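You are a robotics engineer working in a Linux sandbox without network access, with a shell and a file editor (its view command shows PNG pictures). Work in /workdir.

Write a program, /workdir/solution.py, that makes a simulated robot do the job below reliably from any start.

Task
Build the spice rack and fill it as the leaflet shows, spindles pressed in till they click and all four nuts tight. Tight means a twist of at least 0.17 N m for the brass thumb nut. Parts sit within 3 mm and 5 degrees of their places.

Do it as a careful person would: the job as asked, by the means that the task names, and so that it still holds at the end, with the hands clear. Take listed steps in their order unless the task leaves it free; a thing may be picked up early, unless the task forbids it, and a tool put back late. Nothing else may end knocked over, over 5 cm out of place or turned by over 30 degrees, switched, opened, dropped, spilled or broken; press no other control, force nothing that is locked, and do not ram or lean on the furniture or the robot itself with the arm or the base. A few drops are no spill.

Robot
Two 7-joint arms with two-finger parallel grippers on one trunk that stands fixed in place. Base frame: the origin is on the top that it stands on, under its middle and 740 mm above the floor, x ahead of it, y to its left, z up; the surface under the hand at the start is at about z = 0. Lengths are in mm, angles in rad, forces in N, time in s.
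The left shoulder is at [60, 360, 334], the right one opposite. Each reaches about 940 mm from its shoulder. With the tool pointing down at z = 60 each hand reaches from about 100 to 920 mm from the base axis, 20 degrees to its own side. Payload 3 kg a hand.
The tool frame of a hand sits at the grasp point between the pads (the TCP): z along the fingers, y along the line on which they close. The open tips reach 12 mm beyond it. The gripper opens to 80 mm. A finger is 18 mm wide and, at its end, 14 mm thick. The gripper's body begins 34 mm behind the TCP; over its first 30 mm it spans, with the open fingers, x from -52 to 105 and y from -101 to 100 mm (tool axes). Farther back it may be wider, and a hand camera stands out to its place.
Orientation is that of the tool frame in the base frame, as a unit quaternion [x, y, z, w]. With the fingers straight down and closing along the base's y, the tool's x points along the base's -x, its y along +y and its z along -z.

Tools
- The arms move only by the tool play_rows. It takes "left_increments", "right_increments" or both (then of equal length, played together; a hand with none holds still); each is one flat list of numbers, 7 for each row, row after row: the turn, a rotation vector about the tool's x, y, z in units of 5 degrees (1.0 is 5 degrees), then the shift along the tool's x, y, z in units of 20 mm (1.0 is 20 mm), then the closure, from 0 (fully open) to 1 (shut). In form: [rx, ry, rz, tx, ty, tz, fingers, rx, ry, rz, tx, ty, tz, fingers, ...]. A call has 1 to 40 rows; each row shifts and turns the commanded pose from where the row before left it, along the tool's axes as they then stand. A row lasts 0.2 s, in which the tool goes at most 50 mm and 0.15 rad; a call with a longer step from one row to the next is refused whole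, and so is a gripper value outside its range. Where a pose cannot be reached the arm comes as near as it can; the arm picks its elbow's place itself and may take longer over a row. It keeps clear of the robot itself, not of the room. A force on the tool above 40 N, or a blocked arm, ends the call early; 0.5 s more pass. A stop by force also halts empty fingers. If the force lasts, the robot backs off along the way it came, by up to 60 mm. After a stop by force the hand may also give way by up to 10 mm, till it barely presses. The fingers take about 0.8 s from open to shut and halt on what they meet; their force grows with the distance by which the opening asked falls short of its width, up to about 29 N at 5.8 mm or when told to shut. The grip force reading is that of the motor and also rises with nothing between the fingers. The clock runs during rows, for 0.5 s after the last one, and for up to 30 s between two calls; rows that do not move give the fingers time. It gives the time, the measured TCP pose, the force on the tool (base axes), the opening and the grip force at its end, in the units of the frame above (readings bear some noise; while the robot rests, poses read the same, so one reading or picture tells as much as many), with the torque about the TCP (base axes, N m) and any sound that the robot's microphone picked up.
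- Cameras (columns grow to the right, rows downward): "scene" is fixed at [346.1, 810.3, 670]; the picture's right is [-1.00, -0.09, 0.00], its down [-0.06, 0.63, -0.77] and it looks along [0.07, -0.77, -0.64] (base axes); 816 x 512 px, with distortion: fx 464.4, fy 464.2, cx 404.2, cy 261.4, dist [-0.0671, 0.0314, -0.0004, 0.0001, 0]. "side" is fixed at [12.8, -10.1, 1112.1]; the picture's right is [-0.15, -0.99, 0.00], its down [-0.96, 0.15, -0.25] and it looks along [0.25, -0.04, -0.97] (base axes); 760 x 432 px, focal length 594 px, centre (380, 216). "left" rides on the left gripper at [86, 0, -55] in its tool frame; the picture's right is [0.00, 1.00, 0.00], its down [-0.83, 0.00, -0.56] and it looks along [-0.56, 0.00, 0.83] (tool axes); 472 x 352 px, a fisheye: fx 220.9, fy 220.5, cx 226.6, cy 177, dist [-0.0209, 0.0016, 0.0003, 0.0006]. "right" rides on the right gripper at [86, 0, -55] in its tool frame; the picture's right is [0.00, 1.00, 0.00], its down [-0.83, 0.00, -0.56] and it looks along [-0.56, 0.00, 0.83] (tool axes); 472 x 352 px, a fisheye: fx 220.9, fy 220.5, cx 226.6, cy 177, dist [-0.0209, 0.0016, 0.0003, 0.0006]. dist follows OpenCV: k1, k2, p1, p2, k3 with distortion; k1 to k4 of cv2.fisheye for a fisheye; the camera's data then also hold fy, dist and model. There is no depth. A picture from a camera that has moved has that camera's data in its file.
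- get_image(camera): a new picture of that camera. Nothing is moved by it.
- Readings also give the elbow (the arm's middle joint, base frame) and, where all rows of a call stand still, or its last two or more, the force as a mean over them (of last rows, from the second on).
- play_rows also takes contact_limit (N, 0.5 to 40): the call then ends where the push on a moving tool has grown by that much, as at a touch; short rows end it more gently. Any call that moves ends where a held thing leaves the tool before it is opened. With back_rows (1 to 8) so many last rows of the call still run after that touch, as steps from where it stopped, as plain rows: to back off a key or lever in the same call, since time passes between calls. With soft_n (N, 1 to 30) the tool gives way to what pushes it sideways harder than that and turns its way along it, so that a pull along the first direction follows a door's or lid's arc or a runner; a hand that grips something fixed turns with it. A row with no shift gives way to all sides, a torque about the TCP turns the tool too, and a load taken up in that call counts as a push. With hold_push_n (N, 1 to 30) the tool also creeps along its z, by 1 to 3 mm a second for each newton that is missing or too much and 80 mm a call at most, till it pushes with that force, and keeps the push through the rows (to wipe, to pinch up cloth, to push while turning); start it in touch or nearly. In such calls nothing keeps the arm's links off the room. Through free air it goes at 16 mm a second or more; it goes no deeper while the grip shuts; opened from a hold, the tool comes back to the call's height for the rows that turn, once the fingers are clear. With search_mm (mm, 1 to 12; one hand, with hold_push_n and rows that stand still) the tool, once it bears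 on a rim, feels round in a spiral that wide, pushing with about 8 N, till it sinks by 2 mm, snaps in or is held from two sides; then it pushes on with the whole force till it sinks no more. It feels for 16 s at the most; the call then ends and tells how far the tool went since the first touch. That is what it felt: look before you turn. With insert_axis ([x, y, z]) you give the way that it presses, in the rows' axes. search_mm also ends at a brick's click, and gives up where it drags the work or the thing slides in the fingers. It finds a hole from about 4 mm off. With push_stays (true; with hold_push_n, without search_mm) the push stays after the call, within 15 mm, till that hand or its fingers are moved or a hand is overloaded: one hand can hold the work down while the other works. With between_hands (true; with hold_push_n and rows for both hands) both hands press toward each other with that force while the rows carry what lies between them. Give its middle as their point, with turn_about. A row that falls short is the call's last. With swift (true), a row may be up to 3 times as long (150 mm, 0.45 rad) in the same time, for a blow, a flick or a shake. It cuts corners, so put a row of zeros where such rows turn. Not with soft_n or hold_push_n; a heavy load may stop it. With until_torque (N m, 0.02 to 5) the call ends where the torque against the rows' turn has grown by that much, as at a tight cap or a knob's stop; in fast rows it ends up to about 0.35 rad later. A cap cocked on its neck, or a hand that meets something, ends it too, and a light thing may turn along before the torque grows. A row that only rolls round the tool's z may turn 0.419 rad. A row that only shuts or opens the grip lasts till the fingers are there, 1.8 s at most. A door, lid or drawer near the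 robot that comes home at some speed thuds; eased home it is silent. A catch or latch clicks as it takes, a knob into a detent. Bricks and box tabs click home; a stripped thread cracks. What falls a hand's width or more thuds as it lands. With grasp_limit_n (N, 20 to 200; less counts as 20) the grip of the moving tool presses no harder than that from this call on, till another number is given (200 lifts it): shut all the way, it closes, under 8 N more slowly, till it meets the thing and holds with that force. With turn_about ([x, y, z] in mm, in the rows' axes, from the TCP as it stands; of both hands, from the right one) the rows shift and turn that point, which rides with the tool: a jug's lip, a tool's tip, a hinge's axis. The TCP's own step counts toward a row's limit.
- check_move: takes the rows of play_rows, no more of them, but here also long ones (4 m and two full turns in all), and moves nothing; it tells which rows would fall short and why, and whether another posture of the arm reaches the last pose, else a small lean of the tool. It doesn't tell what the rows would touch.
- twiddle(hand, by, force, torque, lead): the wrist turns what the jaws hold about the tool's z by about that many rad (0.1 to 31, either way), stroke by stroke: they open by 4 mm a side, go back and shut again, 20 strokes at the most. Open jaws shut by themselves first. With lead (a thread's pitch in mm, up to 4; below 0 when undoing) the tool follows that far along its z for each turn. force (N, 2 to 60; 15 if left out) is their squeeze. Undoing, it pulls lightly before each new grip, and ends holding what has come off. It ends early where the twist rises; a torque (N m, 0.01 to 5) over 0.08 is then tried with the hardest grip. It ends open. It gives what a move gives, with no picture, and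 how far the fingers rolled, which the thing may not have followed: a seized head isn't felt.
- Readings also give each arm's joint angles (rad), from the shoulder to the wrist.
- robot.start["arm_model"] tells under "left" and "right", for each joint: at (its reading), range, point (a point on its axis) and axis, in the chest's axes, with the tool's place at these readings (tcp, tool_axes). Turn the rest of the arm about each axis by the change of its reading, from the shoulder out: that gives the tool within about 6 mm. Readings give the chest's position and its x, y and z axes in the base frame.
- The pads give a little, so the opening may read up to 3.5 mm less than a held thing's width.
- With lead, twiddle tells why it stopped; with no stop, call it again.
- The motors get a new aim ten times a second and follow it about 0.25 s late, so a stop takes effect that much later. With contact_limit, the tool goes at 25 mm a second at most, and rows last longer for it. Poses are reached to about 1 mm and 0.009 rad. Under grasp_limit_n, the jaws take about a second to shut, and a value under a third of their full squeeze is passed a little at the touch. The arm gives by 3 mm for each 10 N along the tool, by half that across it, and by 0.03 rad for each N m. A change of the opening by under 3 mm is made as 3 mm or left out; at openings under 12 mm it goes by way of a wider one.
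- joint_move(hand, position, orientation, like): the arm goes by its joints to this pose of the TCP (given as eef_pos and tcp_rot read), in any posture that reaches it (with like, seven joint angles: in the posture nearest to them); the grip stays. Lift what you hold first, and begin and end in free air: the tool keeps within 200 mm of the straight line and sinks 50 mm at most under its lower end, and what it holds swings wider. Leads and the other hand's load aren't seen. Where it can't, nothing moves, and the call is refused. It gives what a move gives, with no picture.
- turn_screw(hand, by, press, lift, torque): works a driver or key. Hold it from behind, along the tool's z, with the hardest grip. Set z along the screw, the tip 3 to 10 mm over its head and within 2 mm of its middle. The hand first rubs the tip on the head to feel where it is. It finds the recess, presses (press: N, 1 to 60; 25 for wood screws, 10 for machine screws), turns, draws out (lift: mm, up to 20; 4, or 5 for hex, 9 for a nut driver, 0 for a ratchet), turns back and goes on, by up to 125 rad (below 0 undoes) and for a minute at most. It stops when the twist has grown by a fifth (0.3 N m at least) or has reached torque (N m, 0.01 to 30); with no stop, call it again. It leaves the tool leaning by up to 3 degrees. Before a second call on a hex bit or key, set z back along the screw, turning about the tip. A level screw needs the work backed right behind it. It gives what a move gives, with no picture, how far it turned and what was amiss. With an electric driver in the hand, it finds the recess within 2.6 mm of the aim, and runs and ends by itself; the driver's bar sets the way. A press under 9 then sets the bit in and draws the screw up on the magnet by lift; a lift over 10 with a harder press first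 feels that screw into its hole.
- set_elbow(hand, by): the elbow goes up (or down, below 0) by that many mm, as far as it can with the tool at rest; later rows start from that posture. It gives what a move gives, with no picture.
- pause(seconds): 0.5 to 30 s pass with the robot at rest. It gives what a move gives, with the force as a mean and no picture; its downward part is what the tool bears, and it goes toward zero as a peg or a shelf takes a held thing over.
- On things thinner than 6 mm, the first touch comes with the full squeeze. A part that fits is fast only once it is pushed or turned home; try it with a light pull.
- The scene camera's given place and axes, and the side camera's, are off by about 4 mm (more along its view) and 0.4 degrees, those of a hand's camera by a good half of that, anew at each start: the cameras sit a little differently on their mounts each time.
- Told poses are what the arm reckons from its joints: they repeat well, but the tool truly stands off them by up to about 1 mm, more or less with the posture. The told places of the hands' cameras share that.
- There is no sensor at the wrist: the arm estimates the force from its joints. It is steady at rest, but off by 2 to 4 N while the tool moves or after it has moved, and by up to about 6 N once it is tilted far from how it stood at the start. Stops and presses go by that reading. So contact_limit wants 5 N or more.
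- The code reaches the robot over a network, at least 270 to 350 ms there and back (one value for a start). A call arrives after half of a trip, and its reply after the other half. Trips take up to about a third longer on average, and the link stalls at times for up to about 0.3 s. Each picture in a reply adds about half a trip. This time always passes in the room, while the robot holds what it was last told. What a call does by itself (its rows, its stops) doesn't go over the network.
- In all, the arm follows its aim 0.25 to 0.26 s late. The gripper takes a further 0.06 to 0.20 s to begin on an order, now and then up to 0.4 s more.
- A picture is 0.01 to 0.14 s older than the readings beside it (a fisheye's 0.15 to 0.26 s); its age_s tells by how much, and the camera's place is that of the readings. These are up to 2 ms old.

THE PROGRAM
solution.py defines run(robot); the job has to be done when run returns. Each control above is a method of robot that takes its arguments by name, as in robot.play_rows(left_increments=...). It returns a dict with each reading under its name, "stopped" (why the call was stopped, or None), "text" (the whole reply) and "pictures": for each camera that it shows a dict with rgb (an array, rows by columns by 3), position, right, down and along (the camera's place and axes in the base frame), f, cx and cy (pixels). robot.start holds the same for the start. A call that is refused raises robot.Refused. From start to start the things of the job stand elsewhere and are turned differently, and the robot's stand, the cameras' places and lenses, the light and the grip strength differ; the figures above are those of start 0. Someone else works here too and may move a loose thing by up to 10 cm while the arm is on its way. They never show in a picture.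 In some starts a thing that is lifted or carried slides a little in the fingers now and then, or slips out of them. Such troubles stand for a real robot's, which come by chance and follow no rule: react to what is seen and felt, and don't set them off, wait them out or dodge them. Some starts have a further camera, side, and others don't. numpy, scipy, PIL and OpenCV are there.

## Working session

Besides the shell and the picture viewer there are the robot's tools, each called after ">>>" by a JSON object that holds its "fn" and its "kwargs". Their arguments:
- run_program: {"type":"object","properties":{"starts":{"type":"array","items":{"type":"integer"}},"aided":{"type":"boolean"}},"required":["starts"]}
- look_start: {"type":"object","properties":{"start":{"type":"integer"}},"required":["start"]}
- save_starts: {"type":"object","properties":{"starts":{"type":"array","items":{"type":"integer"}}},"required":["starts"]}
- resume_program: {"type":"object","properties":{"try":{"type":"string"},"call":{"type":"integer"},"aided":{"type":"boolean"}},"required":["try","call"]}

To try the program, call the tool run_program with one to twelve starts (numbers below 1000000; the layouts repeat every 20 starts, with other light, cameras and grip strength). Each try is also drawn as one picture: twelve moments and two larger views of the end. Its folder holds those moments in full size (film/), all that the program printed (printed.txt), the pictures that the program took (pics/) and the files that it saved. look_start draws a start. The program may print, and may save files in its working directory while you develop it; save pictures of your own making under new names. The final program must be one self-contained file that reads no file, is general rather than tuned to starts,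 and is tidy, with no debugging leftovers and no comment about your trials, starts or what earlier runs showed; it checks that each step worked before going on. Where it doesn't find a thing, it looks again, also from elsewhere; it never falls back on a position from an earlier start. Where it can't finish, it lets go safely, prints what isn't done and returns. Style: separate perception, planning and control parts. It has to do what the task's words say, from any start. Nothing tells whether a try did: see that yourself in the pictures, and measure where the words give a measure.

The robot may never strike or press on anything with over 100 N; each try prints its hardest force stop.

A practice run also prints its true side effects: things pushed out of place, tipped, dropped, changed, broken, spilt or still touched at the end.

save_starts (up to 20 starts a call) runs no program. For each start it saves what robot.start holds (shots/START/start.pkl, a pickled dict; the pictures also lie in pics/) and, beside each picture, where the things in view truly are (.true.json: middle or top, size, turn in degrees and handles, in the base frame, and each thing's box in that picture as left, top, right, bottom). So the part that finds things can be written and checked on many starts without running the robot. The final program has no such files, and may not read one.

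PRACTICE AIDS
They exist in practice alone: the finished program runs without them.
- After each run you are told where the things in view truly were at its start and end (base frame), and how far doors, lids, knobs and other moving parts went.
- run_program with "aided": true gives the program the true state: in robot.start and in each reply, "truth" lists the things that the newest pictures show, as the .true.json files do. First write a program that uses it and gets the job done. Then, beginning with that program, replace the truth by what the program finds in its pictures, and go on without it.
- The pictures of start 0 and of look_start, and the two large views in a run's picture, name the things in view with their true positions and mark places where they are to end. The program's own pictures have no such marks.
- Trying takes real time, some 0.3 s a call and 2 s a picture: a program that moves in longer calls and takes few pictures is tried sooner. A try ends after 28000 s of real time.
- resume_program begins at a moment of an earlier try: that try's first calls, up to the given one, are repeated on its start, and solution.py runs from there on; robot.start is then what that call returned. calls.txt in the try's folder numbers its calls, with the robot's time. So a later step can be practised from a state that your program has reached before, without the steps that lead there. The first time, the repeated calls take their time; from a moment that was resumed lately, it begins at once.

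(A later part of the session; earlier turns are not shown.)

```bash
cd /workdir && cat src/c2_search.py src/d_kinematics.py
```

```text
# ======================================================================================================
# Perception: searching the table
# ======================================================================================================

CELL = 4.0
WHOLE_TABLE = ((-90, 690), (-780, 780))


class Search:
    """Maps of where some views show things standing on the table, with what is known already left out.

    A spot lies under a thing only if the whole column over it has the thing's colour, so that even a
    single view gives a footprint.
    """

    def __init__(self, views, fixed, area=WHOLE_TABLE):
        self.views = views
        self.grid = np.stack(np.meshgrid(*(np.arange(*span, CELL) for span in area)), -1)
        self.sight = {view: view.sight(view.hand(4.0) + fixed, view.limbs) for view in views}
        self.unexplained = {view: np.ones_like(self.sight[view], bool) for view in views}
        self.rays, self.images = {}, {}

    def leave_out(self, solids):
        for view in self.views:
            sight = view.sight(solids)
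            self.sight[view] = np.minimum(self.sight[view], sight)
            self.unexplained[view] &= sight == FAR

    def _slice(self, view, z, colour):
        """For the grid at a height: whether the view can tell, the colour's likeness and the table's."""
        if (view, z) not in self.rays:
            points = np.dstack([self.grid, np.full(self.grid.shape[:2], z)])
            pixels = np.clip(np.round(view.pixels(points)), 0, view.lens.size - 1)
            self.rays[view, z] = ((pixels[..., 1] * view.lens.size[0] + pixels[..., 0]).astype(np.int32),
                                  np.linalg.norm(points - view.eye, axis=-1).astype(np.int16))
        for name in (colour, 'table'):
            if (view, name) not in self.images:
                self.images[view, name] = view.likeness(name)
        pixels, distances = self.rays[view, z]
        seen = self.sight[view].take(pixels) > distances
        if colour == 'warm':
            seen &= self.unexplained[view].take(pixels)
        return seen, self.images[view, colour].take(pixels), seen * self.images[view, 'table'].take(pixels)

    def footprints(self, colour, low, high):
        """Near 1 where the colour fills the heights from low to high, near -1 on bare table."""
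        heights = sorted({round(z) for z in np.linspace(low, high, 2 + int((high - low) / 25))})
        total, weight = 0.0, 0.03
        for view in self.views:
            seen, like, bare = zip(*(self._slice(view, z, colour) for z in heights))
            seen, like, bare = np.min(seen, 0), np.min(like, 0), np.max(bare, 0)
            nearness = np.float32(300) / self.rays[view, heights[0]][1]
            nearness *= nearness * nearness
            total = total + nearness * (seen * like - bare)
            weight = weight + nearness * np.maximum(seen, bare)
        return (total / weight).astype(np.float32)

    def peaks(self, scores, count, spacing):
        """The indices of the highest scores that lie at least the spacing apart."""
        scores, found = scores.copy(), []
        for _ in range(count):
            found.append(np.unravel_index(scores.argmax(), scores.shape))
            scores[np.linalg.norm(self.grid - self.grid[found[-1]], axis=-1) < spacing] = -np.inf
        return found

    def candidates(self, shape, count, widest_yaw=np.pi / 2, yaw_before=0.0):
        """The likeliest poses of a shape on the table, best first, each with a score up to 1."""
        solids = [solid for solid in shape if solid.colour and solid.extent[0] * solid.extent[1] > 70]
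        spans = [(s.frame[2, 3] - s.extent[2] + 2, s.frame[2, 3] + s.extent[2] - 2) for s in solids]
        maps = [self.footprints(solid.colour, *span) for solid, span in zip(solids, spans)]
        ground = self.footprints(solids[0].colour, 2, np.max(spans))
        reach = max(np.linalg.norm(solid.frame[:2, 3]) + np.linalg.norm(solid.extent[:2]) for solid in solids)
        steps = CELL * np.arange(-int(reach / CELL) - 5, int(reach / CELL) + 6)
        spots = np.stack([*np.meshgrid(steps, steps), np.zeros((len(steps),) * 2)], -1)
        turns = 0 if all(s.is_round and tilt_of(s.frame) < 0.1 for s in solids) else int(widest_yaw * (reach + 13) / 7)
        yaws = yaw_before + np.arange(-turns, max(turns, 1)) * widest_yaw / max(turns, 1)
        cores = [-min(4, 0.4 * solid.extent[:2].min()) for solid in solids]

        def mean_over(area, values):
            return cv2.filter2D(values, -1, (area / area.sum()).astype(np.float32), borderType=cv2.BORDER_CONSTANT)

        scores = []
        for yaw in yaws:
            turned = carry(turn(z=-yaw), spots)
            distances = [solid.distance(turned + (0, 0, solid.frame[2, 3])) for solid in solids]
            inside = np.mean([mean_over(distance < core, values) for distance, core, values in zip(distances, cores, maps)], 0)
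            around = -mean_over(np.abs(np.min(distances, 0) - 8) < 5, ground)
            scores.append(np.minimum(inside, (inside + 2 * around) / 3))
        best, which = np.max(scores, 0), np.argmax(scores, 0)
        return [(float(best[i]), on_table(*self.grid[i], yaws[which[i]])) for i in self.peaks(best, count, 20)]

    def diagram(self):
        """A score, the leaflet's pose, and the colours of its row of jar lids from left to right."""
        height, pitch = DIAGRAM_DISCS[0, 2], DIAGRAM_DISCS[1, 0] - DIAGRAM_DISCS[0, 0]
        maps = {colour: cv2.GaussianBlur(self.footprints(colour, height, height), (0, 0), 1.2) for colour in COLOURS}
        best = (-np.inf, None, None)
        for red, green in itertools.product(*(self.peaks(maps[colour], 8, 25) for colour in ('red', 'green'))):
            for order in itertools.permutations(COLOURS):
                step = (self.grid[green] - self.grid[red]) / (order.index('green') - order.index('red'))
                row = self.grid[red] + np.outer(np.arange(4) - order.index('red'), step)
                facing = step[0] * row[0, 1] > step[1] * row[0, 0]
                if facing and abs(np.linalg.norm(step) - pitch) < 7:
                    cells = (row - self.grid[0, 0]) / CELL
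                    score = np.mean([sample(maps[colour], cell[None, None])[0, 0] for colour, cell in zip(order, cells)])
                    if score > best[0]:
                        middle = on_table(*row.mean(0), np.arctan2(step[1], step[0]))
                        best = (score, middle @ shift(*-DIAGRAM_DISCS.mean(0)[:2]), order)
        return best


def darkness(views, frame, spots, plain_spots, others):
    """By how much some spots of a part look darker than others that pair with them, as a logarithm."""
    total, weight = 0.0, 1e-30
    points = carry(frame, [spots, plain_spots])
    for view in views:
        ranges = np.linalg.norm(points[0] - view.eye, axis=-1)
        weights = view.sees(points, others).all(0) * ((view.eye[2] - points[0, :, 2]) / ranges ** 2) ** 4
        values = np.log(sample(view.relative()[..., 0].copy(), view.pixels(points)) + 0.05)
        total, weight = total + weights @ (values[1] - values[0]), weight + weights.sum()
    return total / weight


def bare_share(views, solid, others):
    """The share of a solid's top in whose place the views show bare table."""
    spans = np.maximum(solid.half[:2] * (0.7 if solid.is_round else 1) - 4, 0)
    grid = np.meshgrid(*(np.linspace(-span, span, int(span / 6) + 2) for span in spans), solid.half[2] - 3)
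    points = carry(solid.frame, np.stack(grid, -1).reshape(-1, 3))
    total, weight = 0.0, 0.2
    for view in views:
        seen = view.sees(points, others) * np.minimum(250 / np.linalg.norm(points - view.eye, axis=1), 1) ** 3
        if seen.any():
            total += (seen * sample(view.likeness('table'), view.pixels(points)[None])[0]).mean()
            weight += seen.mean()
    return total / weight


class Bench:
    """What is believed about the things on the table, kept up to date from views."""

    def __init__(self, fixed):
        self.fixed, self.jar_order = fixed, None
        self.leaflet, self.shelf, self.holder = Thing('leaflet'), Thing('shelf'), Thing('holder')
        self.landmarks = [self.leaflet, *(Thing(f'{colour} jar') for colour in COLOURS), self.shelf]
        self.things = [*self.landmarks, self.holder, Thing('back board', shift(z=16), self.holder),
                       *(Thing('spindle', shift(x, 48, 6), self.holder) for x in (-50, 0, 50)),
                       *map(Thing, ['grooved rail', 'bored rail'] + 2 * ['end board'] + 4 * ['nut'])]

    def of(self, kind):
        return [thing for thing in self.things if thing.kind == kind]

    def missing(self):
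        return [thing for thing in self.things if thing.missing]

    def loose(self):
        """The parts that stand on the table by themselves."""
        return [thing for thing in self.things if thing.support is None and not thing.missing
                and thing not in (self.leaflet, self.shelf, self.holder)]

    def solids(self, *without):
        """The solids of all things in known places, but for some things and what they support."""
        return [solid for thing in self.things if not thing.root.missing and thing not in without
                and thing.root not in without for solid in thing.solids()]

    def outline(self, thing):
        """The shape of a thing together with what it supports."""
        return thing.shape + [s.moved(part.place) for part in self.things if part.support is thing for s in part.shape]

    def fit(self, thing, frame, views, reaches=(8, 4, 2, 2), **options):
        freedom = STANDING_ROUND if thing.shape[0].is_round else STANDING
        return Fit(self.outline(thing), frame, views, self.fixed + self.solids(thing), freedom, reaches, **options)

    def take_stock(self, views, wanted):
        """Searches the whole table for those of the wanted things that are missing."""
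        search = Search(views, self.fixed)
        search.leave_out(self.solids())
        for thing in [thing for thing in wanted if thing.missing]:
            if thing is self.leaflet:
                score, frame, self.jar_order = search.diagram()
                note(f'leaflet {score:.2f} {self.jar_order}', 2)
                if score > 0.45:
                    thing.place, thing.missing = self.fit(thing, frame, views).frame, False
            else:
                self._spot(thing, search, (4, 2, 2))
            if not thing.missing:
                search.leave_out([s for part in self.things if part.root is thing for s in part.solids()])

    def _spot(self, thing, search, reaches):
        """Takes the best of the places that a search offers for a thing, if it is good enough."""
        best, before = 0.75, thing.place
        if before is None:
            offers = search.candidates(self.outline(thing), 3, np.pi if thing is self.holder else np.pi / 2)
        else:
            offers = search.candidates(self.outline(thing), 3, np.pi / 2, yaw_of(before))
        for score, frame in offers:
            if score > max(0.35, offers[0][0] - 0.15):
                fit = self.fit(thing, frame, search.views, reaches)
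                merit = score + 0.6 * fit.share
                if before is not None:
                    merit += 0.15 * (np.linalg.norm(frame[:2, 3] - before[:2, 3]) < 15)
                note(f'  spot {thing.kind} {score:.2f} {fit.share:.2f} {np.round(fit.frame[:2, 3])}' + (f' d {np.round(fit.frame[:2, 3] - before[:2, 3], 1)}' if before is not None else ''), 3)
                if merit > best:
                    best, thing.place, thing.missing = merit, fit.frame, False

    def tell_apart(self, shelf_views, views):
        """Settles on which side of the shelf the groove lies, and which rail is the bored one."""
        side = [(x, STUD_Y, SHELF_TOP) for x in (-100, -84, -28, 28, 84, 100)]
        groove = darkness(shelf_views, self.shelf.frame, side, np.multiply(side, (1, -1, 1)), self.fixed + self.solids(self.shelf))
        if groove < 0:
            self.shelf.place = self.shelf.place @ turn(z=np.pi)
        rails = sorted(self.of('grooved rail') + self.of('bored rail'), key=lambda rail: self.holes(rail, views))
        rails[0].kind, rails[1].kind = 'grooved rail', 'bored rail'
        note(f'groove {groove:.2f} holes {np.round([self.holes(r, views) for r in rails], 2)}', 2)

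    def holes(self, rail, views):
        """How plainly a rail shows the three holes of the bored one."""
        spots = [(x, 0, 10) for x in SPINDLE_X]
        return darkness(views, rail.frame, spots, np.add(spots, (20, 0, 0)), self.fixed + self.solids(rail))

    def examine(self, thing, views):
        """Settles from close by what the look at the whole left open about a part that is to be taken."""
        if thing.kind == 'back board' and thing.support is self.holder:
            fit = Fit(thing.shape, thing.frame, views, self.fixed + self.solids(thing), (6, 0.7, 0, 0, 0, 0.5), pivot=thing.frame)
            note(f'  board {np.round(fit.values[[0, 1, 5]], 1)} {fit.share:.2f}', 3)
            thing.place = inverse(self.holder.frame) @ fit.frame

    def follow_up(self, views, target):
        """Finds the target anew near its place, and any thing that the views show to have been moved."""
        doubted = [target] if target else []
        for thing in self.things:
            if thing.support is None and not thing.missing and thing not in (self.leaflet, target):
                if bare_share(views, thing.solids()[0], self.fixed + self.solids(thing)) > 0.25:
                    doubted.append(thing)
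        for thing in doubted:
            thing.missing = True
        for thing in doubted:
            reach = 130 + np.linalg.norm(thing.shape[0].half[:2])
            search = Search(views, self.fixed, [(middle - reach, middle + reach) for middle in thing.place[:2, 3]])
            search.leave_out(self.solids())
            self._spot(thing, search, (8, 4, 2, 2))
        return [thing for thing in doubted if thing.missing]


# ======================================================================================================
# Planning: the arms' kinematics and bodies
# ======================================================================================================

WRIST_SWINGS = np.radians([0, 180, *np.outer([-1, 1], [4, 9, 16, 24, 34, 45, 58, 72, 90, 110, 130, 155]).ravel()])


def angle_about(axis, first, second):
    return np.arctan2((np.cross(first, second) * axis).sum(-1), (first * second).sum(-1))


def joint_angles(axes, tool):
    """The angle at each joint, from the axis before it to the one after it."""
    axes = np.broadcast_arrays(np.array([1.0, 0, 0]), *axes, tool[..., :3, 0])
    return np.stack([angle_about(axes[i], axes[i - 1], axes[i + 1]) for i in range(1, 8)], -1)


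def row_of(start, end, count, radius):
    return [(*p, radius) for p in np.linspace(start, end, count)]


def hand_spheres(opening):
    """The hand in the tool frame: fingers, body, cable box, camera and flange."""
    spheres = []
    for side in (-1, 1):
        y = side * (opening / 2 + 7)
        spheres += row_of((-3, y, 5), (-3, y, -11), 3, 7) + row_of((3, y, 5), (3, y, -11), 3, 7)
        spheres += [(0, y + side * 9, -25, 11)]
        spheres += row_of((side * 11, -91, -44), (side * 11, 91, -44), 15, 10.5)
        spheres += row_of((-40, side * 5, -52), (-40, side * 5, -66), 2, 14)
        spheres += [(0, side * 62, -122, 26)]
    spheres += row_of((0, -74, -76), (0, 74, -76), 7, 30)
    spheres += [(91, 0, -58, 22), (65, 0, -76, 10), (45, 0, -85, 10), (0, 0, -130, 46), (0, 0, -165, 46)]
    return np.array(spheres, float)


class Chain:
    """One arm's kinematics, for many postures at a time, and its links as spheres."""

    def __init__(self, model, chest):
        self.zero = np.array(model['at'], float)
        self.low, self.high = np.array(model['range'], float).T
        self.points = np.array(model['point'], float) + chest
        self.axes = unit(np.array(model['axis'], float))
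        axes = Rotation.from_matrix(np.array(model['tool_axes'], float).T).as_matrix()
        self.tool = pose(np.array(model['tcp'], float) + chest, axes)
        self.shoulder, self.failed = self.points[0], []
        self.sense = self.axes[0, 2]
        self.cross = np.array([np.cross(np.eye(3), a) for a in self.axes])
        self.links, self.body = self._link_spheres()
        self._wrist_and_elbow()
        x, y, height = self.shoulder
        self.stand = [cylinder(72, (0, 140), x=x, y=y), cylinder(58, (140, height), x=x, y=y),
                      box((x - 154, x), (y - 80, y + 80), (0, 110)), box((x - 130, x + 20), (y - 95, y + 95), (0, 35))]

    def _link_spheres(self):
        p, a = self.points, self.axes
        along = self.tool[:3, 2]
        forearm = unit(np.sign(a[4] @ (p[4] - p[3])) * a[4])
        upper = unit(p[2] - p[1])
        parts = [(0, row_of(p[1] - 72 * a[1], p[1] + 72 * a[1], 3, 60)),
                 (1, row_of(p[1] + 90 * upper, p[1] + 250 * upper, 4, 60)),
                 (2, row_of(p[3] - 58 * a[3], p[3] + 58 * a[3], 3, 58)),
                 (3, row_of(p[4] - 310 * forearm, p[4] - 215 * forearm, 3, 60)),
                 (4, row_of(p[4] - 160 * forearm + 62 * a[5], p[4] - 55 * forearm + 85 * a[5], 3, 42)
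                  + row_of(p[4], p[4] + 76 * a[5], 2, 54)),
                 (5, row_of(self.tool[:3, 3] - 205 * along, self.tool[:3, 3] - 250 * along, 2, 50))]
        return (np.concatenate([[link] * len(s) for link, s in parts]), np.concatenate([s for _, s in parts]))

    def motions(self, postures):
        """For each posture, how each link has moved from the model's posture."""
        angles = (postures - self.zero)[:, :, None, None]
        steps = np.zeros(postures.shape + (4, 4))
        rotations = np.eye(3) + np.sin(angles) * self.cross + (1 - np.cos(angles)) * (self.cross @ self.cross)
        steps[..., :3, :3] = rotations
        steps[..., :3, 3] = self.points - np.einsum('njab,jb->nja', rotations, self.points)
        steps[..., 3, 3] = 1
        for joint in range(1, 7):
            steps[:, joint] = steps[:, joint - 1] @ steps[:, joint]
        return steps

    def forward(self, postures):
        return self.motions(np.atleast_2d(postures))[:, 6] @ self.tool

    def spheres(self, postures, hand):
        """Centres of the links' spheres and of the hand's, for each posture."""
        motions = self.motions(np.atleast_2d(postures))
        frames = motions[:, self.links]
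        links = np.einsum('nsab,sb->nsa', frames[..., :3, :3], self.body[:, :3]) + frames[..., :3, 3]
        tools = motions[:, 6] @ self.tool
        return links, hand[:, :3] @ tools[:, :3, :3].transpose(0, 2, 1) + tools[:, None, :3, 3]

    def filled(self, posture, hand):
        """The spheres (x, y, z, radius) of the links and of the hand in one posture."""
        return np.column_stack([np.concatenate(self.spheres(posture, hand), 1)[0], [*self.body[:, 3], *hand[:, 3]]])

    def solve(self, goals, seeds, rounds=30):
        """Postures near the seeds that put the tool at the goals, and which of them do."""
        postures = np.array(seeds, float)
        for _ in range(rounds + 1):
            motions = self.motions(postures)
            tools = motions[:, 6] @ self.tool
            miss = np.hstack([(goals[:, :3, 3] - tools[:, :3, 3]) / 300,
                              rotation_vector(goals[:, :3, :3] @ tools[:, :3, :3].transpose(0, 2, 1))])
            reached = np.abs(miss).max(1) < 1e-3
            if reached.all():
                break
            axes = np.einsum('njab,jb->nja', motions[..., :3, :3], self.axes)
            points = np.einsum('njab,jb->nja', motions[..., :3, :3], self.points) + motions[..., :3, 3]
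            columns = np.concatenate([np.cross(axes, tools[:, None, :3, 3] - points) / 300, axes], 2)
            gram = columns.transpose(0, 2, 1) @ columns + 2e-3 * np.eye(6)
            step = (columns @ np.linalg.solve(gram, miss[..., None]))[..., 0]
            step /= np.maximum(np.abs(step).max(1, keepdims=True) / 0.45, 1)
            postures = np.clip(postures + step, self.low + 0.04, self.high - 0.04)
        return postures, reached

    def _wrist_and_elbow(self):
        """The wrist's place in the tool frame, and a table of the arm's triangle over the elbow's angle."""
        p, a = self.points, self.axes
        wrist = p[4] + (p[5] - p[4]) @ a[4] * a[4]
        x, y, z = carry(inverse(self.tool), wrist)
        self.wrist_out, self.wrist_back = np.hypot(x, y), -z
        self.wrist_sense = np.sign(a[5] @ np.cross(self.tool[:3, 2], wrist - self.tool[:3, 3]))
        bends = Rotation.from_rotvec((self.zero[3] - np.linspace(3.1, 0.55, 80))[:, None] * a[3])
        spans = bends.apply(self.shoulder - p[3]) + p[3] - wrist
        self.triangle = (np.linalg.norm(spans, axis=1), angle_about(a[3], unit(spans), a[4]),
                         angle_about(a[3], unit(spans), bends.apply(a[2])))

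    def postures_for(self, goals):
        """Closed-form postures for each goal, with the wrist set all round the tool; NaN where there is none."""
        along = goals[:, None, :3, 2]
        flange = goals[:, None, :3, 3] - self.wrist_back * along
        side = unit(np.cross(along, self.shoulder - flange))
        out = np.cos(WRIST_SWINGS)[:, None] * np.cross(side, along) + np.sin(WRIST_SWINGS)[:, None] * side
        sixth = self.wrist_sense * np.cross(along, out)
        span = self.shoulder - flange - self.wrist_out * out
        lengths, *angles = self.triangle
        fore, upper = (np.interp(np.linalg.norm(span, axis=-1, keepdims=True), lengths, np.unwrap(angle), np.nan, np.nan)
                       for angle in angles)
        span = unit(span)
        across = np.cross(sixth, span)
        cosine = np.cos(fore) / (np.linalg.norm(across, axis=-1, keepdims=True) + 1e-9)
        sine = np.sqrt(np.where(np.abs(cosine) < 1, 1 - cosine ** 2, np.nan))
        found = []
        for branch in (1, -1):
            fifth = cosine * np.cross(unit(across), sixth) + branch * sine * unit(across)
            fourth = unit(np.cross(span, fifth)) * np.sign(np.sin(fore))
            third = np.cos(upper) * span + np.sin(upper) * np.cross(fourth, span)
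            for flip in (1, -1):
                second = flip * unit(np.cross(self.axes[0], third))
                seventh = along * np.sign(self.axes[6] @ self.tool[:3, 2])
                found.append(joint_angles([self.axes[0], second, third, fourth, fifth, sixth, seventh], goals[:, None]))
        postures = np.concatenate(found, 1) + self.zero - joint_angles(self.axes, self.tool)
        middle = (self.low + self.high) / 2
        return (postures - middle + np.pi) % (2 * np.pi) - np.pi + middle

    def slack(self, postures):
        return np.minimum(postures - self.low, self.high - postures)
```

```bash
cd /workdir && cat src/e_planning.py src/f_grasps.py
```

```text
# ======================================================================================================
# Planning: free space, postures and routes
# ======================================================================================================

POLE = [cylinder(52, (0, 70)), box((-130, 76), 60, (0, 140)),
        cylinder(26, (0, 1000)).moved(shift(z=120) @ turn(y=-0.23))]
WALL = box((725, 900), 4000, (-100, 2000))
BETWEEN_ARMS = 52.0


def gap_to_solids(centres, radii, solids):
    """The least gap between any solid and the spheres of each row."""
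    gaps = np.full(len(centres), 200.0)
    low, high = centres.min((0, 1)), centres.max((0, 1))
    for solid in solids:
        middle = solid.frame[:3, 3]
        if np.linalg.norm(middle - np.clip(middle, low, high)) - np.linalg.norm(solid.half) < 120:
            gaps = np.minimum(gaps, (solid.distance(centres) - radii).min(1))
    return gaps


def gap_to_spheres(centres, radii, others, other_radii):
    squares = ((centres ** 2).sum(-1)[:, :, None] + (others ** 2).sum(-1)[:, None]
               - 2 * centres @ others.transpose(0, 2, 1))
    return (np.sqrt(np.maximum(squares, 0)) - radii[:, None] - other_radii).min((1, 2))


def shortfall(value, least, ample):
    """Nothing for an ample value, rising to 1 at the least allowed, infinite below that."""
    return np.where(value < least, np.inf, np.clip((ample - value) / (ample - least), 0, 1) ** 2)


def joint_strain(chain, postures):
    """How near postures are to the joints' limits or to one that failed, and how far from a plain elbow-up one."""
    strain = (shortfall(chain.slack(postures).min(-1), 0.06, 0.3) + shortfall(postures[..., 3], 0.62, 1.0)
              + 0.3 * np.abs(postures[..., [2, 4]]).sum(-1))
    for failed in chain.failed:
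        strain = strain + 1.5 * np.exp(-(posture_distance(postures, failed) / 0.45) ** 2)
    return np.where(np.isnan(strain), np.inf, strain)


def posture_distance(first, second):
    return np.linalg.norm((first - second) * (1, 1, 0.8, 0.8, 0.5, 0.5, 0.2), axis=-1)


class Space:
    """What one arm has to keep clear of: things, the table, itself and the other arm."""

    def __init__(self, chain, other, things, other_spheres=None):
        self.chain, self.things, self.other = chain, list(things), other_spheres
        column = other.stand + [cylinder(60, (274, 400), x=other.shoulder[0], y=other.shoulder[1])]
        self.fixed = POLE + [solid.grown(BETWEEN_ARMS - 5) for solid in column]

    def hand_gaps(self, tools, hand):
        """Gap from the hand's body and fingers to the things, for tool poses alone."""
        centres = hand[:, :3] @ tools[:, :3, :3].transpose(0, 2, 1) + tools[:, None, :3, 3]
        body = hand[:, 2] < -30
        above = (centres[:, body, 2] - hand[body, 3]).min(1)
        return np.minimum(gap_to_solids(centres, hand[:, 3], self.things), above)

    def gaps(self, postures, hand):
        """Gaps of the hand to the room, of the links to the room, and of all to the robot itself."""
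        chain = self.chain
        links, tool = chain.spheres(postures, hand)
        radii, far = chain.body[:, 3], chain.links >= 2
        of_hand = np.minimum(gap_to_solids(tool, hand[:, 3], self.things + [WALL]), (tool[..., 2] - hand[:, 3]).min(1))
        of_links = np.minimum(gap_to_solids(links[:, far], radii[far], self.things + [WALL]),
                              (links[..., 2] - radii).min(1))
        outer = np.concatenate([links[:, chain.links >= 4], tool], 1)
        outer_radii = np.concatenate([radii[chain.links >= 4], hand[:, 3]])
        inner = chain.links <= 1
        own = np.minimum.reduce([gap_to_solids(outer, outer_radii, chain.stand + self.fixed),
                                 gap_to_solids(links[:, far], radii[far], chain.stand + self.fixed),
                                 gap_to_spheres(outer, outer_radii, links[:, inner], radii[inner])])
        if self.other is not None:
            every = np.concatenate([links, tool], 1)
            own = np.minimum(own, gap_to_spheres(every, np.concatenate([radii, hand[:, 3]]),
                                                 self.other[None, :, :3], self.other[:, 3] + BETWEEN_ARMS))
        return of_hand, of_links, own

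    def strain(self, postures, hand):
        """How awkward each posture is; infinite where it cannot be used."""
        _, of_links, own = self.gaps(postures, hand)
        return shortfall(of_links, 10, 40) + 2.5 * shortfall(own, 7, 55) + joint_strain(self.chain, postures)

    def reach(self, strokes, hand):
        """For each stroke (tool poses that follow each other), the easiest postures and their strain."""
        strokes = np.asarray(strokes)
        choices = self.chain.postures_for(strokes[:, 0])
        least = joint_strain(self.chain, choices)
        order = np.argsort(least, 1)
        best = np.zeros(strokes.shape[:2] + (7,))
        strains = np.full(len(strokes), np.inf)
        for ranks in (order[:, :1], order[:, 1:5], order[:, 5:24]):
            which, column = np.nonzero(np.take_along_axis(least, ranks, 1) < strains[:, None] - 0.1)
            postures = choices[which, ranks[which, column]][:, None]
            strain = np.zeros(len(which))
            for index in range(strokes.shape[1]):
                if not len(which):
                    break
                solved, good = self.chain.solve(strokes[which, index], postures[:, -1], 10)
                good &= np.abs(solved - postures[:, -1]).max(1) < 1.0
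                strain = np.maximum(strain, self.strain(solved, hand))
                good &= strain < strains[which]
                postures = np.concatenate([postures, solved[:, None]], 1)[good]
                which, strain = which[good], strain[good]
            for row, found, value in zip(which, postures, strain):
                if value < strains[row]:
                    best[row], strains[row] = found[1:], value
        return best, strains

    def route(self, start, goal, hand, seed=0):
        """Postures that lead from the start to the goal by straight joint moves, or None."""
        ends = np.array([start, goal])
        at_ends = np.array(self.gaps(ends, hand)).T
        lean = max(np.arccos(-self.chain.forward(ends)[:, 2, 2].clip(-1, 1)).max() + 0.25, 0.9)

        def clear(postures):
            away = np.abs(postures[:, None] - ends).max(2)[:, :, None]
            needed = np.minimum((at_ends - 3 + 50 * away).min(1), (25, 30, 25))
            upright = self.chain.forward(postures)[:, 2, 2] < -np.cos(lean)
            return (np.array(self.gaps(postures, hand)).T >= needed).all(1) & upright

        def free(first, second):
            return clear(np.linspace(first, second, int(np.abs(second - first).max() / 0.04) + 2)).all()

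        if free(start, goal):
            return [goal]
        stops = self._stops(ends, np.random.default_rng(seed))
        nodes = np.concatenate([ends, stops[clear(stops)]])
        lengths = posture_distance(nodes[:, None], nodes) + 0.3
        known = set()
        for _ in range(250):
            before = dijkstra(np.where(np.isfinite(lengths), lengths, 0), indices=1, return_predecessors=True)[1]
            path = [0]
            while path[-1] > 1 or len(path) == 1:
                path.append(before[path[-1]])
            if path[-1] < 0:
                return None
            for edge in zip(path, path[1:]):
                if edge not in known and not free(nodes[edge[0]], nodes[edge[1]]):
                    lengths[edge] = lengths[edge[::-1]] = np.inf
                    break
                known.add(edge)
            else:
                return list(nodes[path[1:]])
        return None

    def _stops(self, ends, random):
        """Postures to pass through: above both ends, above the way between them, and round about."""
        chain = self.chain
        shares = np.concatenate([np.repeat([0, 1], 14), random.uniform(0, 1, 24)])[:, None]
        postures = ends[0] + shares * (ends[1] - ends[0])
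        goals = chain.forward(postures)
        goals[:, 2, 3] += np.resize([40, 80, 130, 200, 260], len(goals))
        loose = np.arange(len(goals)) % 14 >= 4
        goals[loose, :2, 3] += random.normal(0, 80, (loose.sum(), 2))
        raised = chain.solve(goals, postures)[0]
        choices = chain.postures_for(goals)
        easy = np.nan_to_num(choices[np.arange(len(goals)), joint_strain(chain, choices).argmin(1)])
        scattered = raised + random.normal(0, 0.25, raised.shape)
        return np.clip(np.concatenate([raised, easy[::2], scattered[::2]]), chain.low + 0.1, chain.high - 0.1)


def resting_postures(chain):
    """High, folded postures in which an arm is out of the other's way."""
    outward = np.sign(chain.shoulder[1]) * chain.sense
    return np.array([[outward * bearing, -0.45, 0, 1.75, 0, 1.6, -0.8] for bearing in (0.6, 0.0, 1.1, 1.6, 2.2, -0.5)])


# ======================================================================================================
# Planning: grasps and transfers
# ======================================================================================================

DOWN = turn(y=np.pi)
CEILING = 108.0
TILTS = (0.0, 0.12, 0.24, 0.36, 0.48, 0.62, 0.76, 0.9, 1.1, 1.3, 1.5)


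def raised(frame, height):
    return shift(z=height) @ frame


class Hold:
    """How a kind of part is held: the TCP's height on it, the jaws' reading, and the freedom that is left.

    `turns` counts the turns about z that leave the part as it is, and `offsets` maps places along the
    part to how unwelcome they are. The hand may tilt about the line on which its jaws close.
    """

    def __init__(self, height, width, turns, offsets, most_tilt, across=0.0, spare=18.0):
        self.width, self.wide, self.loose = width, width + spare, width + spare - 5
        self.turns = np.array([turn(z=2 * np.pi * i / turns) for i in range(turns)])
        tilts = sorted({sign * tilt for tilt in TILTS for sign in (1, -1) if tilt <= most_tilt})
        self.grasps = np.array([shift(x, 0, max(height, 1.5 + 12 * np.cos(t) + 9 * abs(np.sin(t))))
                                @ turn(z=across) @ DOWN @ turn(y=t) for x in offsets for t in tilts])
        self.costs = np.array([cost + 2.5 * abs(t) for cost in offsets.values() for t in tilts])


RAIL_HOLD = Hold(13.5, 19.3, 2, {-50: 0, -25: 0.8, 0: 0.8, 50: 0.9, -85: 1.2, 85: 1.8, -110: 2.5, 110: 2.5}, 0.9)
HOLDS = {
    'shelf': Hold(24.5, 12.5, 2, {0: 0}, 0.24, across=np.pi / 2, spare=27),
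    'back board': Hold(50, 8.6, 2, {-28: 0, 0: 0.4, 28: 0.6, -55: 0.6, 55: 1.0, -85: 2.0, 85: 2.0}, 0.9),
    'spindle': Hold(54, 12.8, 24, {0: 0}, 0.9),
    'end board': Hold(44, 21.6, 2, {0: 0, -16: 0.5, 16: 0.5}, 1.3),
    'grooved rail': RAIL_HOLD,
    'bored rail': RAIL_HOLD,
    'nut': Hold(14, 21.0, 24, {0: 0}, 0.9),
    **{f'{colour} jar': Hold(85, 43.5, 24, {0: 0}, 1.5) for colour in COLOURS},
}


class Seat:
    """Where a kind of part belongs on the shelf.

    `entry` tells how far above that it meets what it goes into, and `resting` how far above that it
    comes to rest before it is pressed or turned home.
    """

    def __init__(self, kind, place, entry, resting=0.0):
        self.kind, self.place, self.entry, self.resting = kind, place, entry, resting


def seats_of(jar_order):
    """The leaflet's steps, in their order."""
    return [Seat('back board', shift(0, STUD_Y, 12), 6),
            *(Seat('spindle', shift(x, -STUD_Y, 8), 10, 3) for x in SPINDLE_X),
            *(Seat('end board', on_table(x, 0, np.pi / 2, SHELF_TOP), 71) for x in (STUD_X, -STUD_X)),
            Seat('grooved rail', shift(0, STUD_Y, 68), 21), Seat('bored rail', shift(0, -STUD_Y, 68), 21),
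            *(Seat('nut', shift(x * STUD_X, y * STUD_Y, 78), 11, 6) for x, y in ((1, 1), (-1, -1), (1, -1), (-1, 1))),
            *(Seat(f'{colour} jar', shift(x, 0, 10), 8) for colour, x in zip(jar_order, POCKET_X))]


class Stop:
    """One end of a transfer: the part's pose, and the arm's postures above it and at it."""

    def __init__(self, cost, frame=None, postures=None):
        self.cost, self.frame, self.postures = cost, frame, postures


def stops_at(space, frames, grasps, opening, least_lift, near=None):
    """For each grasp, the easiest way down to a part that may stand in any of the poses."""
    hand = hand_spheres(opening)
    tools = frames @ grasps[:, None]
    costs = 2 * shortfall(space.hand_gaps(tools.reshape(-1, 4, 4), hand), 1.4, 8).reshape(tools.shape[:2])
    postures, strains = np.zeros(costs.shape + (2, 7)), np.full(costs.shape, np.inf)
    for lift, extra in ((max(CEILING - frames[0, 2, 3], least_lift), 0.0), (least_lift, 1.0)):
        wanted = np.isfinite(costs) & (strains.min(1, keepdims=True) > 2 * extra)
        if wanted.any():
            found, strain = space.reach(np.stack([raised(tools[wanted], lift), tools[wanted]], 1), hand)
            better = strain + extra < strains[wanted]
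            postures[wanted] = np.where(better[:, None, None], found, postures[wanted])
            strains[wanted] = np.minimum(strain + extra, strains[wanted])
    costs += strains
    order = costs if near is None else costs + 0.25 * posture_distance(postures[:, :, 0], near)
    return [Stop(costs[i, j], frames[j], postures[i, j]) for i, j in enumerate(order.argmin(1))]


class Transfer:
    """One arm takes a thing and sets it down: at its seat, or for the time being on the table."""

    def __init__(self, arm, thing, grasp, start, end, cost, seat=None):
        self.arm, self.thing, self.grasp, self.start, self.end = arm, thing, grasp, start, end
        self.cost, self.seat = cost, seat


def cheapest(options):
    options = [option for option in options if option is not None and np.isfinite(option.cost)]
    return min(options, key=lambda option: option.cost, default=None)


class Planner:
    """Chooses arms, grasps and places to put things by, from what is believed about the table."""

    def __init__(self, arms, bench):
        self.arms, self.bench = arms, bench

    def space(self, arm, *without, alone=False):
        return Space(arm.chain, arm.other.chain, self.bench.solids(*without), None if alone else arm.other.body())

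    def stops(self, arm, thing, frame, grasps, opening, seat=None, without=(), near=None):
        """The ways down to a thing, if it stood at the frame."""
        hold = HOLDS[thing.kind]
        space = self.space(arm, thing, *without, alone=True)
        space.things += [s.moved(frame) for s in thing.shape[thing.kind == 'shelf':]]
        found = stops_at(space, frame @ hold.turns, grasps, opening, max(seat.entry + 14, 36) if seat else 36, near)
        if seat and seat.kind == 'nut':
            for stop, grasp in zip(found, grasps):
                stop.cost += self._twirling(space, stop, grasp) if np.isfinite(stop.cost) else 0
        return found

    @staticmethod
    def _twirling(space, stop, grasp):
        """The strain of turning the hand all round over a stud, which takes an upright hand."""
        if tilt_of(DOWN @ grasp) > 0.11:
            return np.inf
        postures = np.tile(stop.postures[1], (16, 1))
        postures[:, 6] = np.linspace(space.chain.low[6], space.chain.high[6], 16)
        of_hand, _, own = space.gaps(postures, hand_spheres(36))
        return float(shortfall(of_hand.min(), 1.0, 1.5) + shortfall(own.min(), 8, 40))

    def transfer(self, things, goal, seat=None, without=(), arms=None):
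        """The easiest way for one arm to bring one of the things straight to the goal."""
        hold, best = HOLDS[things[0].kind], None
        for low, high in ((-1, 0.65), (0.65, 1.7), (1.7, np.inf)):
            chosen = np.flatnonzero((hold.costs > low) & (hold.costs <= high))
            if seat and seat.kind == 'nut':
                chosen = chosen[hold.costs[chosen] == 0]
            for arm in arms or self.arms:
                if not len(chosen) or best and best.cost < low + 0.6:
                    continue
                ends = self.stops(arm, things[0], goal, hold.grasps[chosen], hold.loose, seat, without)
                usable = [(i, end) for i, end in zip(chosen, ends) if hold.costs[i] + end.cost < (best.cost if best else np.inf)]
                for thing in things if usable else ():
                    starts = self.stops(arm, thing, thing.frame, hold.grasps[[i for i, _ in usable]], hold.wide, None, without)
                    best = cheapest([best] + [Transfer(arm, thing, hold.grasps[i], start, end, hold.costs[i] + start.cost + end.cost, seat)
                                              for (i, end), start in zip(usable, starts)])
        return best

    def free_spots(self, thing, count, shun=()):
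        """Poses for a thing on the open table before the robot, the roomiest and handiest first."""
        yaws = [0.0] if thing.shape[0].is_round else np.arange(6) * np.pi / 6
        frames = np.array([on_table(x, y, yaw) for yaw in yaws for x in range(180, 520, 20) for y in range(-380, 381, 20)])
        spheres = thing.shape[0].spheres(25)
        centres = spheres[:, :3] @ frames[:, :3, :3].transpose(0, 2, 1) + frames[:, None, :3, 3]
        room = gap_to_solids(centres, spheres[:, 3], self.bench.solids(thing) + self.bench.fixed + list(shun))
        reach = np.array([np.linalg.norm(frames[:, :2, 3] - arm.chain.shoulder[:2], axis=1) for arm in self.arms])
        costs = (2 * shortfall(room, 22, 110) + (np.maximum(330 - reach, 0) / 100 + np.maximum(reach - 640, 0) / 100).sum(0)
                 + 0.3 * np.linalg.norm(frames[:, :2, 3] - (330, 0), axis=1) / 200)
        spots = []
        while len(spots) < count and np.isfinite(costs.min()):
            spots.append(frames[costs.argmin()])
            alike = np.abs(frames[:, :2, 0] @ spots[-1][:2, 0]) > 0.8
            costs[alike & (np.linalg.norm(frames[:, :2, 3] - spots[-1][:2, 3], axis=1) < 70)] = np.inf
        return spots

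    def relay(self, things, seat, bound):
        """A first leg to a free spot from where the thing can be brought to its seat, if both cost less than the bound."""
        best = None
        for spot in self.free_spots(things[0], 6):
            second = self.transfer([Thing(seat.kind, spot)], self.bench.shelf.frame @ seat.place, seat)
            first = second and second.cost < bound - 1.5 and self.transfer(things, spot)
            if first and first.cost + second.cost + 1.5 < bound:
                best, bound = first, first.cost + second.cost + 1.5
                if second.cost < 1.5 and first.end.cost < 1.5:
                    break
        return best

    def clearing(self, things, seat):
        """A transfer that takes a loose thing out of the hand's way."""
        goal = self.bench.shelf.frame @ seat.place
        places = [goal] + [thing.frame for thing in things]
        shunned = [cylinder(110, (0, 50)).moved(pose((*place[:2, 3], 0))) for place in places]
        for other in self.bench.loose():
            if other not in things and min(other.solids()[0].distance(place[:3, 3]) for place in places) < 130:
                spots = self.free_spots(things[0], 1)
                if self.transfer(things, goal, seat, [other]) or spots and self.transfer(things, spots[0], None, [other]):
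                    best = cheapest(self.transfer([other], spot) for spot in self.free_spots(other, 3, shunned))
                    if best:
                        return best
        return None

    def next_transfer(self, seat):
        """What to do next so that the seat gets its part."""
        things = [thing for thing in self.bench.of(seat.kind) if not thing.fitted]
        direct = self.transfer(things, self.bench.shelf.frame @ seat.place, seat)
        if direct and direct.cost < 3 or things[0].support is self.bench.holder and direct:
            return direct
        relay = things[0].support is None and self.relay(things, seat, direct.cost if direct else np.inf)
        return relay or direct or self.clearing(things, seat)

    def hardship(self, frame, seats, bound):
        """How hard the rack would be to build on a shelf at the frame; infinite once that passes the bound."""
        shelf, total = self.bench.shelf, 0.0
        place, shelf.place = shelf.place, frame
        for seat in seats[11:7:-1] + seats[5::-1]:
            thing, hold = self.bench.of(seat.kind)[0], HOLDS[seat.kind]
            if thing.support is None:
                easy = hold.costs < 0.7
                cost = min(stop.cost + extra for arm in self.arms for extra, stop in zip(hold.costs[easy], self.stops(
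                    arm, thing, frame @ seat.place, hold.grasps[easy], hold.loose, seat, self.bench.loose())))
            else:
                transfer = self.transfer(self.bench.of(seat.kind), frame @ seat.place, seat, self.bench.loose())
                cost = transfer.cost if transfer else np.inf
            total += max(cost - 1.5, 0)
            if total >= bound:
                break
        shelf.place = place
        return total if total < bound else np.inf

    def better_site(self, seats):
        """A transfer of the shelf to where the hands get at it, if they hardly do where it stands."""
        shelf, best = self.bench.shelf, None
        bound = self.hardship(shelf.frame, seats, np.inf) - 4
        note(f'hardship {bound + 4:.1f}', 2)
        for spot in self.free_spots(shelf, 10) if bound > 0 else ():
            transfer = self.transfer([shelf], spot)
            hardship = self.hardship(transfer.end.frame, seats, bound) if transfer else np.inf
            note(f'  site {np.round(spot[:2, 3])} {np.degrees(yaw_of(spot)):.0f} {transfer and transfer.cost} {hardship:.1f}', 3)
            if hardship < bound:
                best, bound = transfer, hardship - 1
                if bound <= 0:
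                    break
        return best

    def hemmed_in(self, seats):
        """A transfer that takes a part away from where the growing rack would shut it in."""
        bench = self.bench
        loose = bench.loose()
        for thing in loose:
            if bench.shelf.solids()[0].distance(thing.frame[:3, 3]) < 140:
                hold = HOLDS[thing.kind]
                rack = [Thing(seat.kind, seat.place, bench.shelf) for seat in seats[:[s.kind for s in seats].index(thing.kind)]]
                bench.things += rack
                later = min(stop.cost + extra for arm in self.arms for extra, stop in zip(
                    hold.costs, self.stops(arm, thing, thing.frame, hold.grasps, hold.wide, None, loose)))
                del bench.things[-len(rack):]
                if later > 3.5:
                    best = cheapest(self.transfer([thing], spot) for spot in self.free_spots(thing, 2))
                    if best and best.cost < later - 1:
                        return best
        return None


# ======================================================================================================
# Planning: travel and places to look from
# ======================================================================================================

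UNSEEN = [box((-100, 800), 2000, (0, 130)), box((440, 800), 2000, (0, 270))]
LOOKOUTS = [[(170, 50), (400, 90), (400, 330), (350, 560), (130, 650)],
            [(280, -40), (470, 200), (280, 220), (300, 430), (480, 470), (240, 660), (0, 620)]]
LOOKOUT_HEIGHT = 420.0


class Navigator:
    """Finds routes for the arms, and postures from which to look."""

    def __init__(self, bench):
        self.bench = bench

    def space(self, arm):
        unseen = UNSEEN if self.bench.leaflet.missing else []
        return Space(arm.chain, arm.other.chain, self.bench.solids() + unseen, arm.other.body())

    def route(self, arm, goal):
        """Keeps above the height of all parts wherever the two ends allow it."""
        space, hand = self.space(arm), arm.hand()
        lowest = (arm.chain.spheres([arm.posture, goal], hand)[1][..., 2] - hand[:, 3]).min()
        if lowest > CEILING - 18:
            space.things.append(box((-200, 800), 2000, (0, CEILING - 25)))
        return space.route(arm.posture, goal, hand) or self.space(arm).route(arm.posture, goal, hand, seed=1)

    def ways_aside(self, arm, postures, hand):
        """Postures for the other arm that leave room for these, the best first; none if there is room."""
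        def room(spheres):
            return min(gap_to_spheres(*spheres_of, spheres[None, :, :3], spheres[:, 3]).min(), 130)

        other = arm.other
        spheres_of = np.concatenate(arm.chain.spheres(postures, hand), 1), np.append(arm.chain.body[:, 3], hand[:, 3])
        rests = resting_postures(other.chain)
        rooms = np.array([room(other.chain.filled(rest, other.hand())) for rest in rests])
        if other.tool[2, 3] > 380 and room(other.body()) > rooms.max() - 8:
            return []
        return rests[np.argsort(4 * np.arange(len(rests)) - rooms)]

    def lookout(self, arm, x, y):
        """A posture that has the camera look straight down from high above a spot, or None."""
        heading = np.arctan2(y - arm.chain.shoulder[1], x - arm.chain.shoulder[0])
        turns = np.array([0, 0.8, -0.8])
        tools = [[on_table(x, y, heading + np.pi / 2 + angle, LOOKOUT_HEIGHT) @ turn(x=np.pi) @ inverse(arm.lens.seat)]
                 for angle in turns]
        postures, strains = self.space(arm).reach(tools, arm.hand())
        best = (strains + np.abs(turns)).argmin()
        return postures[best, 0] if np.isfinite(strains[best]) else None

    def _ease(self, space, postures, hand):
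        return space.strain(postures, hand) + 2 * shortfall(space.gaps(postures, hand)[0], 10, 20)

    def round_of(self, arm, frame):
        """Four postures above a thing that differ only by the wrist's turn."""
        space, hand, chain = self.space(arm), arm.hand(), arm.chain
        space.other = None
        heading = np.arctan2(*(frame[:2, 3] - chain.shoulder[:2])[::-1])
        choices = np.array(list(itertools.product((0, 70, -70), (0, 70, -70), (0, 0.3, -0.3, 0.55))))
        tools = [[on_table(*frame[:2, 3], heading, 160 + 60 * abs(tilt)) @ shift(x, y) @ DOWN @ turn(y=tilt)] for x, y, tilt in choices]
        postures, strains = space.reach(tools, hand)
        rounds = np.repeat(postures, 4, 1)
        rounds[..., 6] = (chain.low[6] + chain.high[6]) / 2 + np.array([-2.2, -0.75, 0.75, 2.2])
        costs = strains + self._ease(space, rounds.reshape(-1, 7), hand).reshape(-1, 4).max(1) + np.abs(choices) @ (0.01, 0.01, 2)
        return rounds[costs.argmin()] if np.isfinite(costs.min()) else []

    def side_view(self, arm, posture, target):
        """A posture near the given one from which the camera sees a point from another side, or None."""
        space, chain = self.space(arm), arm.chain
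        choices = np.array(list(itertools.product((1.57, -1.57, 1.05, -1.05, 2.1, -2.1), (0, 60))))
        tools = np.array([raised(chain.forward(posture)[0], height) @ turn(z=angle) for angle, height in choices])
        seeds = posture + np.outer(choices[:, 0], np.eye(7)[6]) * np.sign(chain.axes[6] @ chain.tool[:3, 2])
        postures, reached = chain.solve(tools, np.clip(seeds, chain.low, chain.high))
        eyes = (tools @ arm.lens.seat)[:, :3, 3]
        hidden = [nearest_hit(eye, unit(target - eye)[None], space.things)[0] < np.linalg.norm(target - eye) - 30 for eye in eyes]
        costs = (self._ease(space, postures, arm.hand()) + np.abs(np.abs(choices[:, 0]) - 1.57) + choices[:, 1] / 200
                 + 0.15 * posture_distance(postures, arm.posture) + 1.5 * np.array(hidden) + np.where(reached, 0, np.inf))
        return postures[costs.argmin()] if np.isfinite(costs.min()) else None
```

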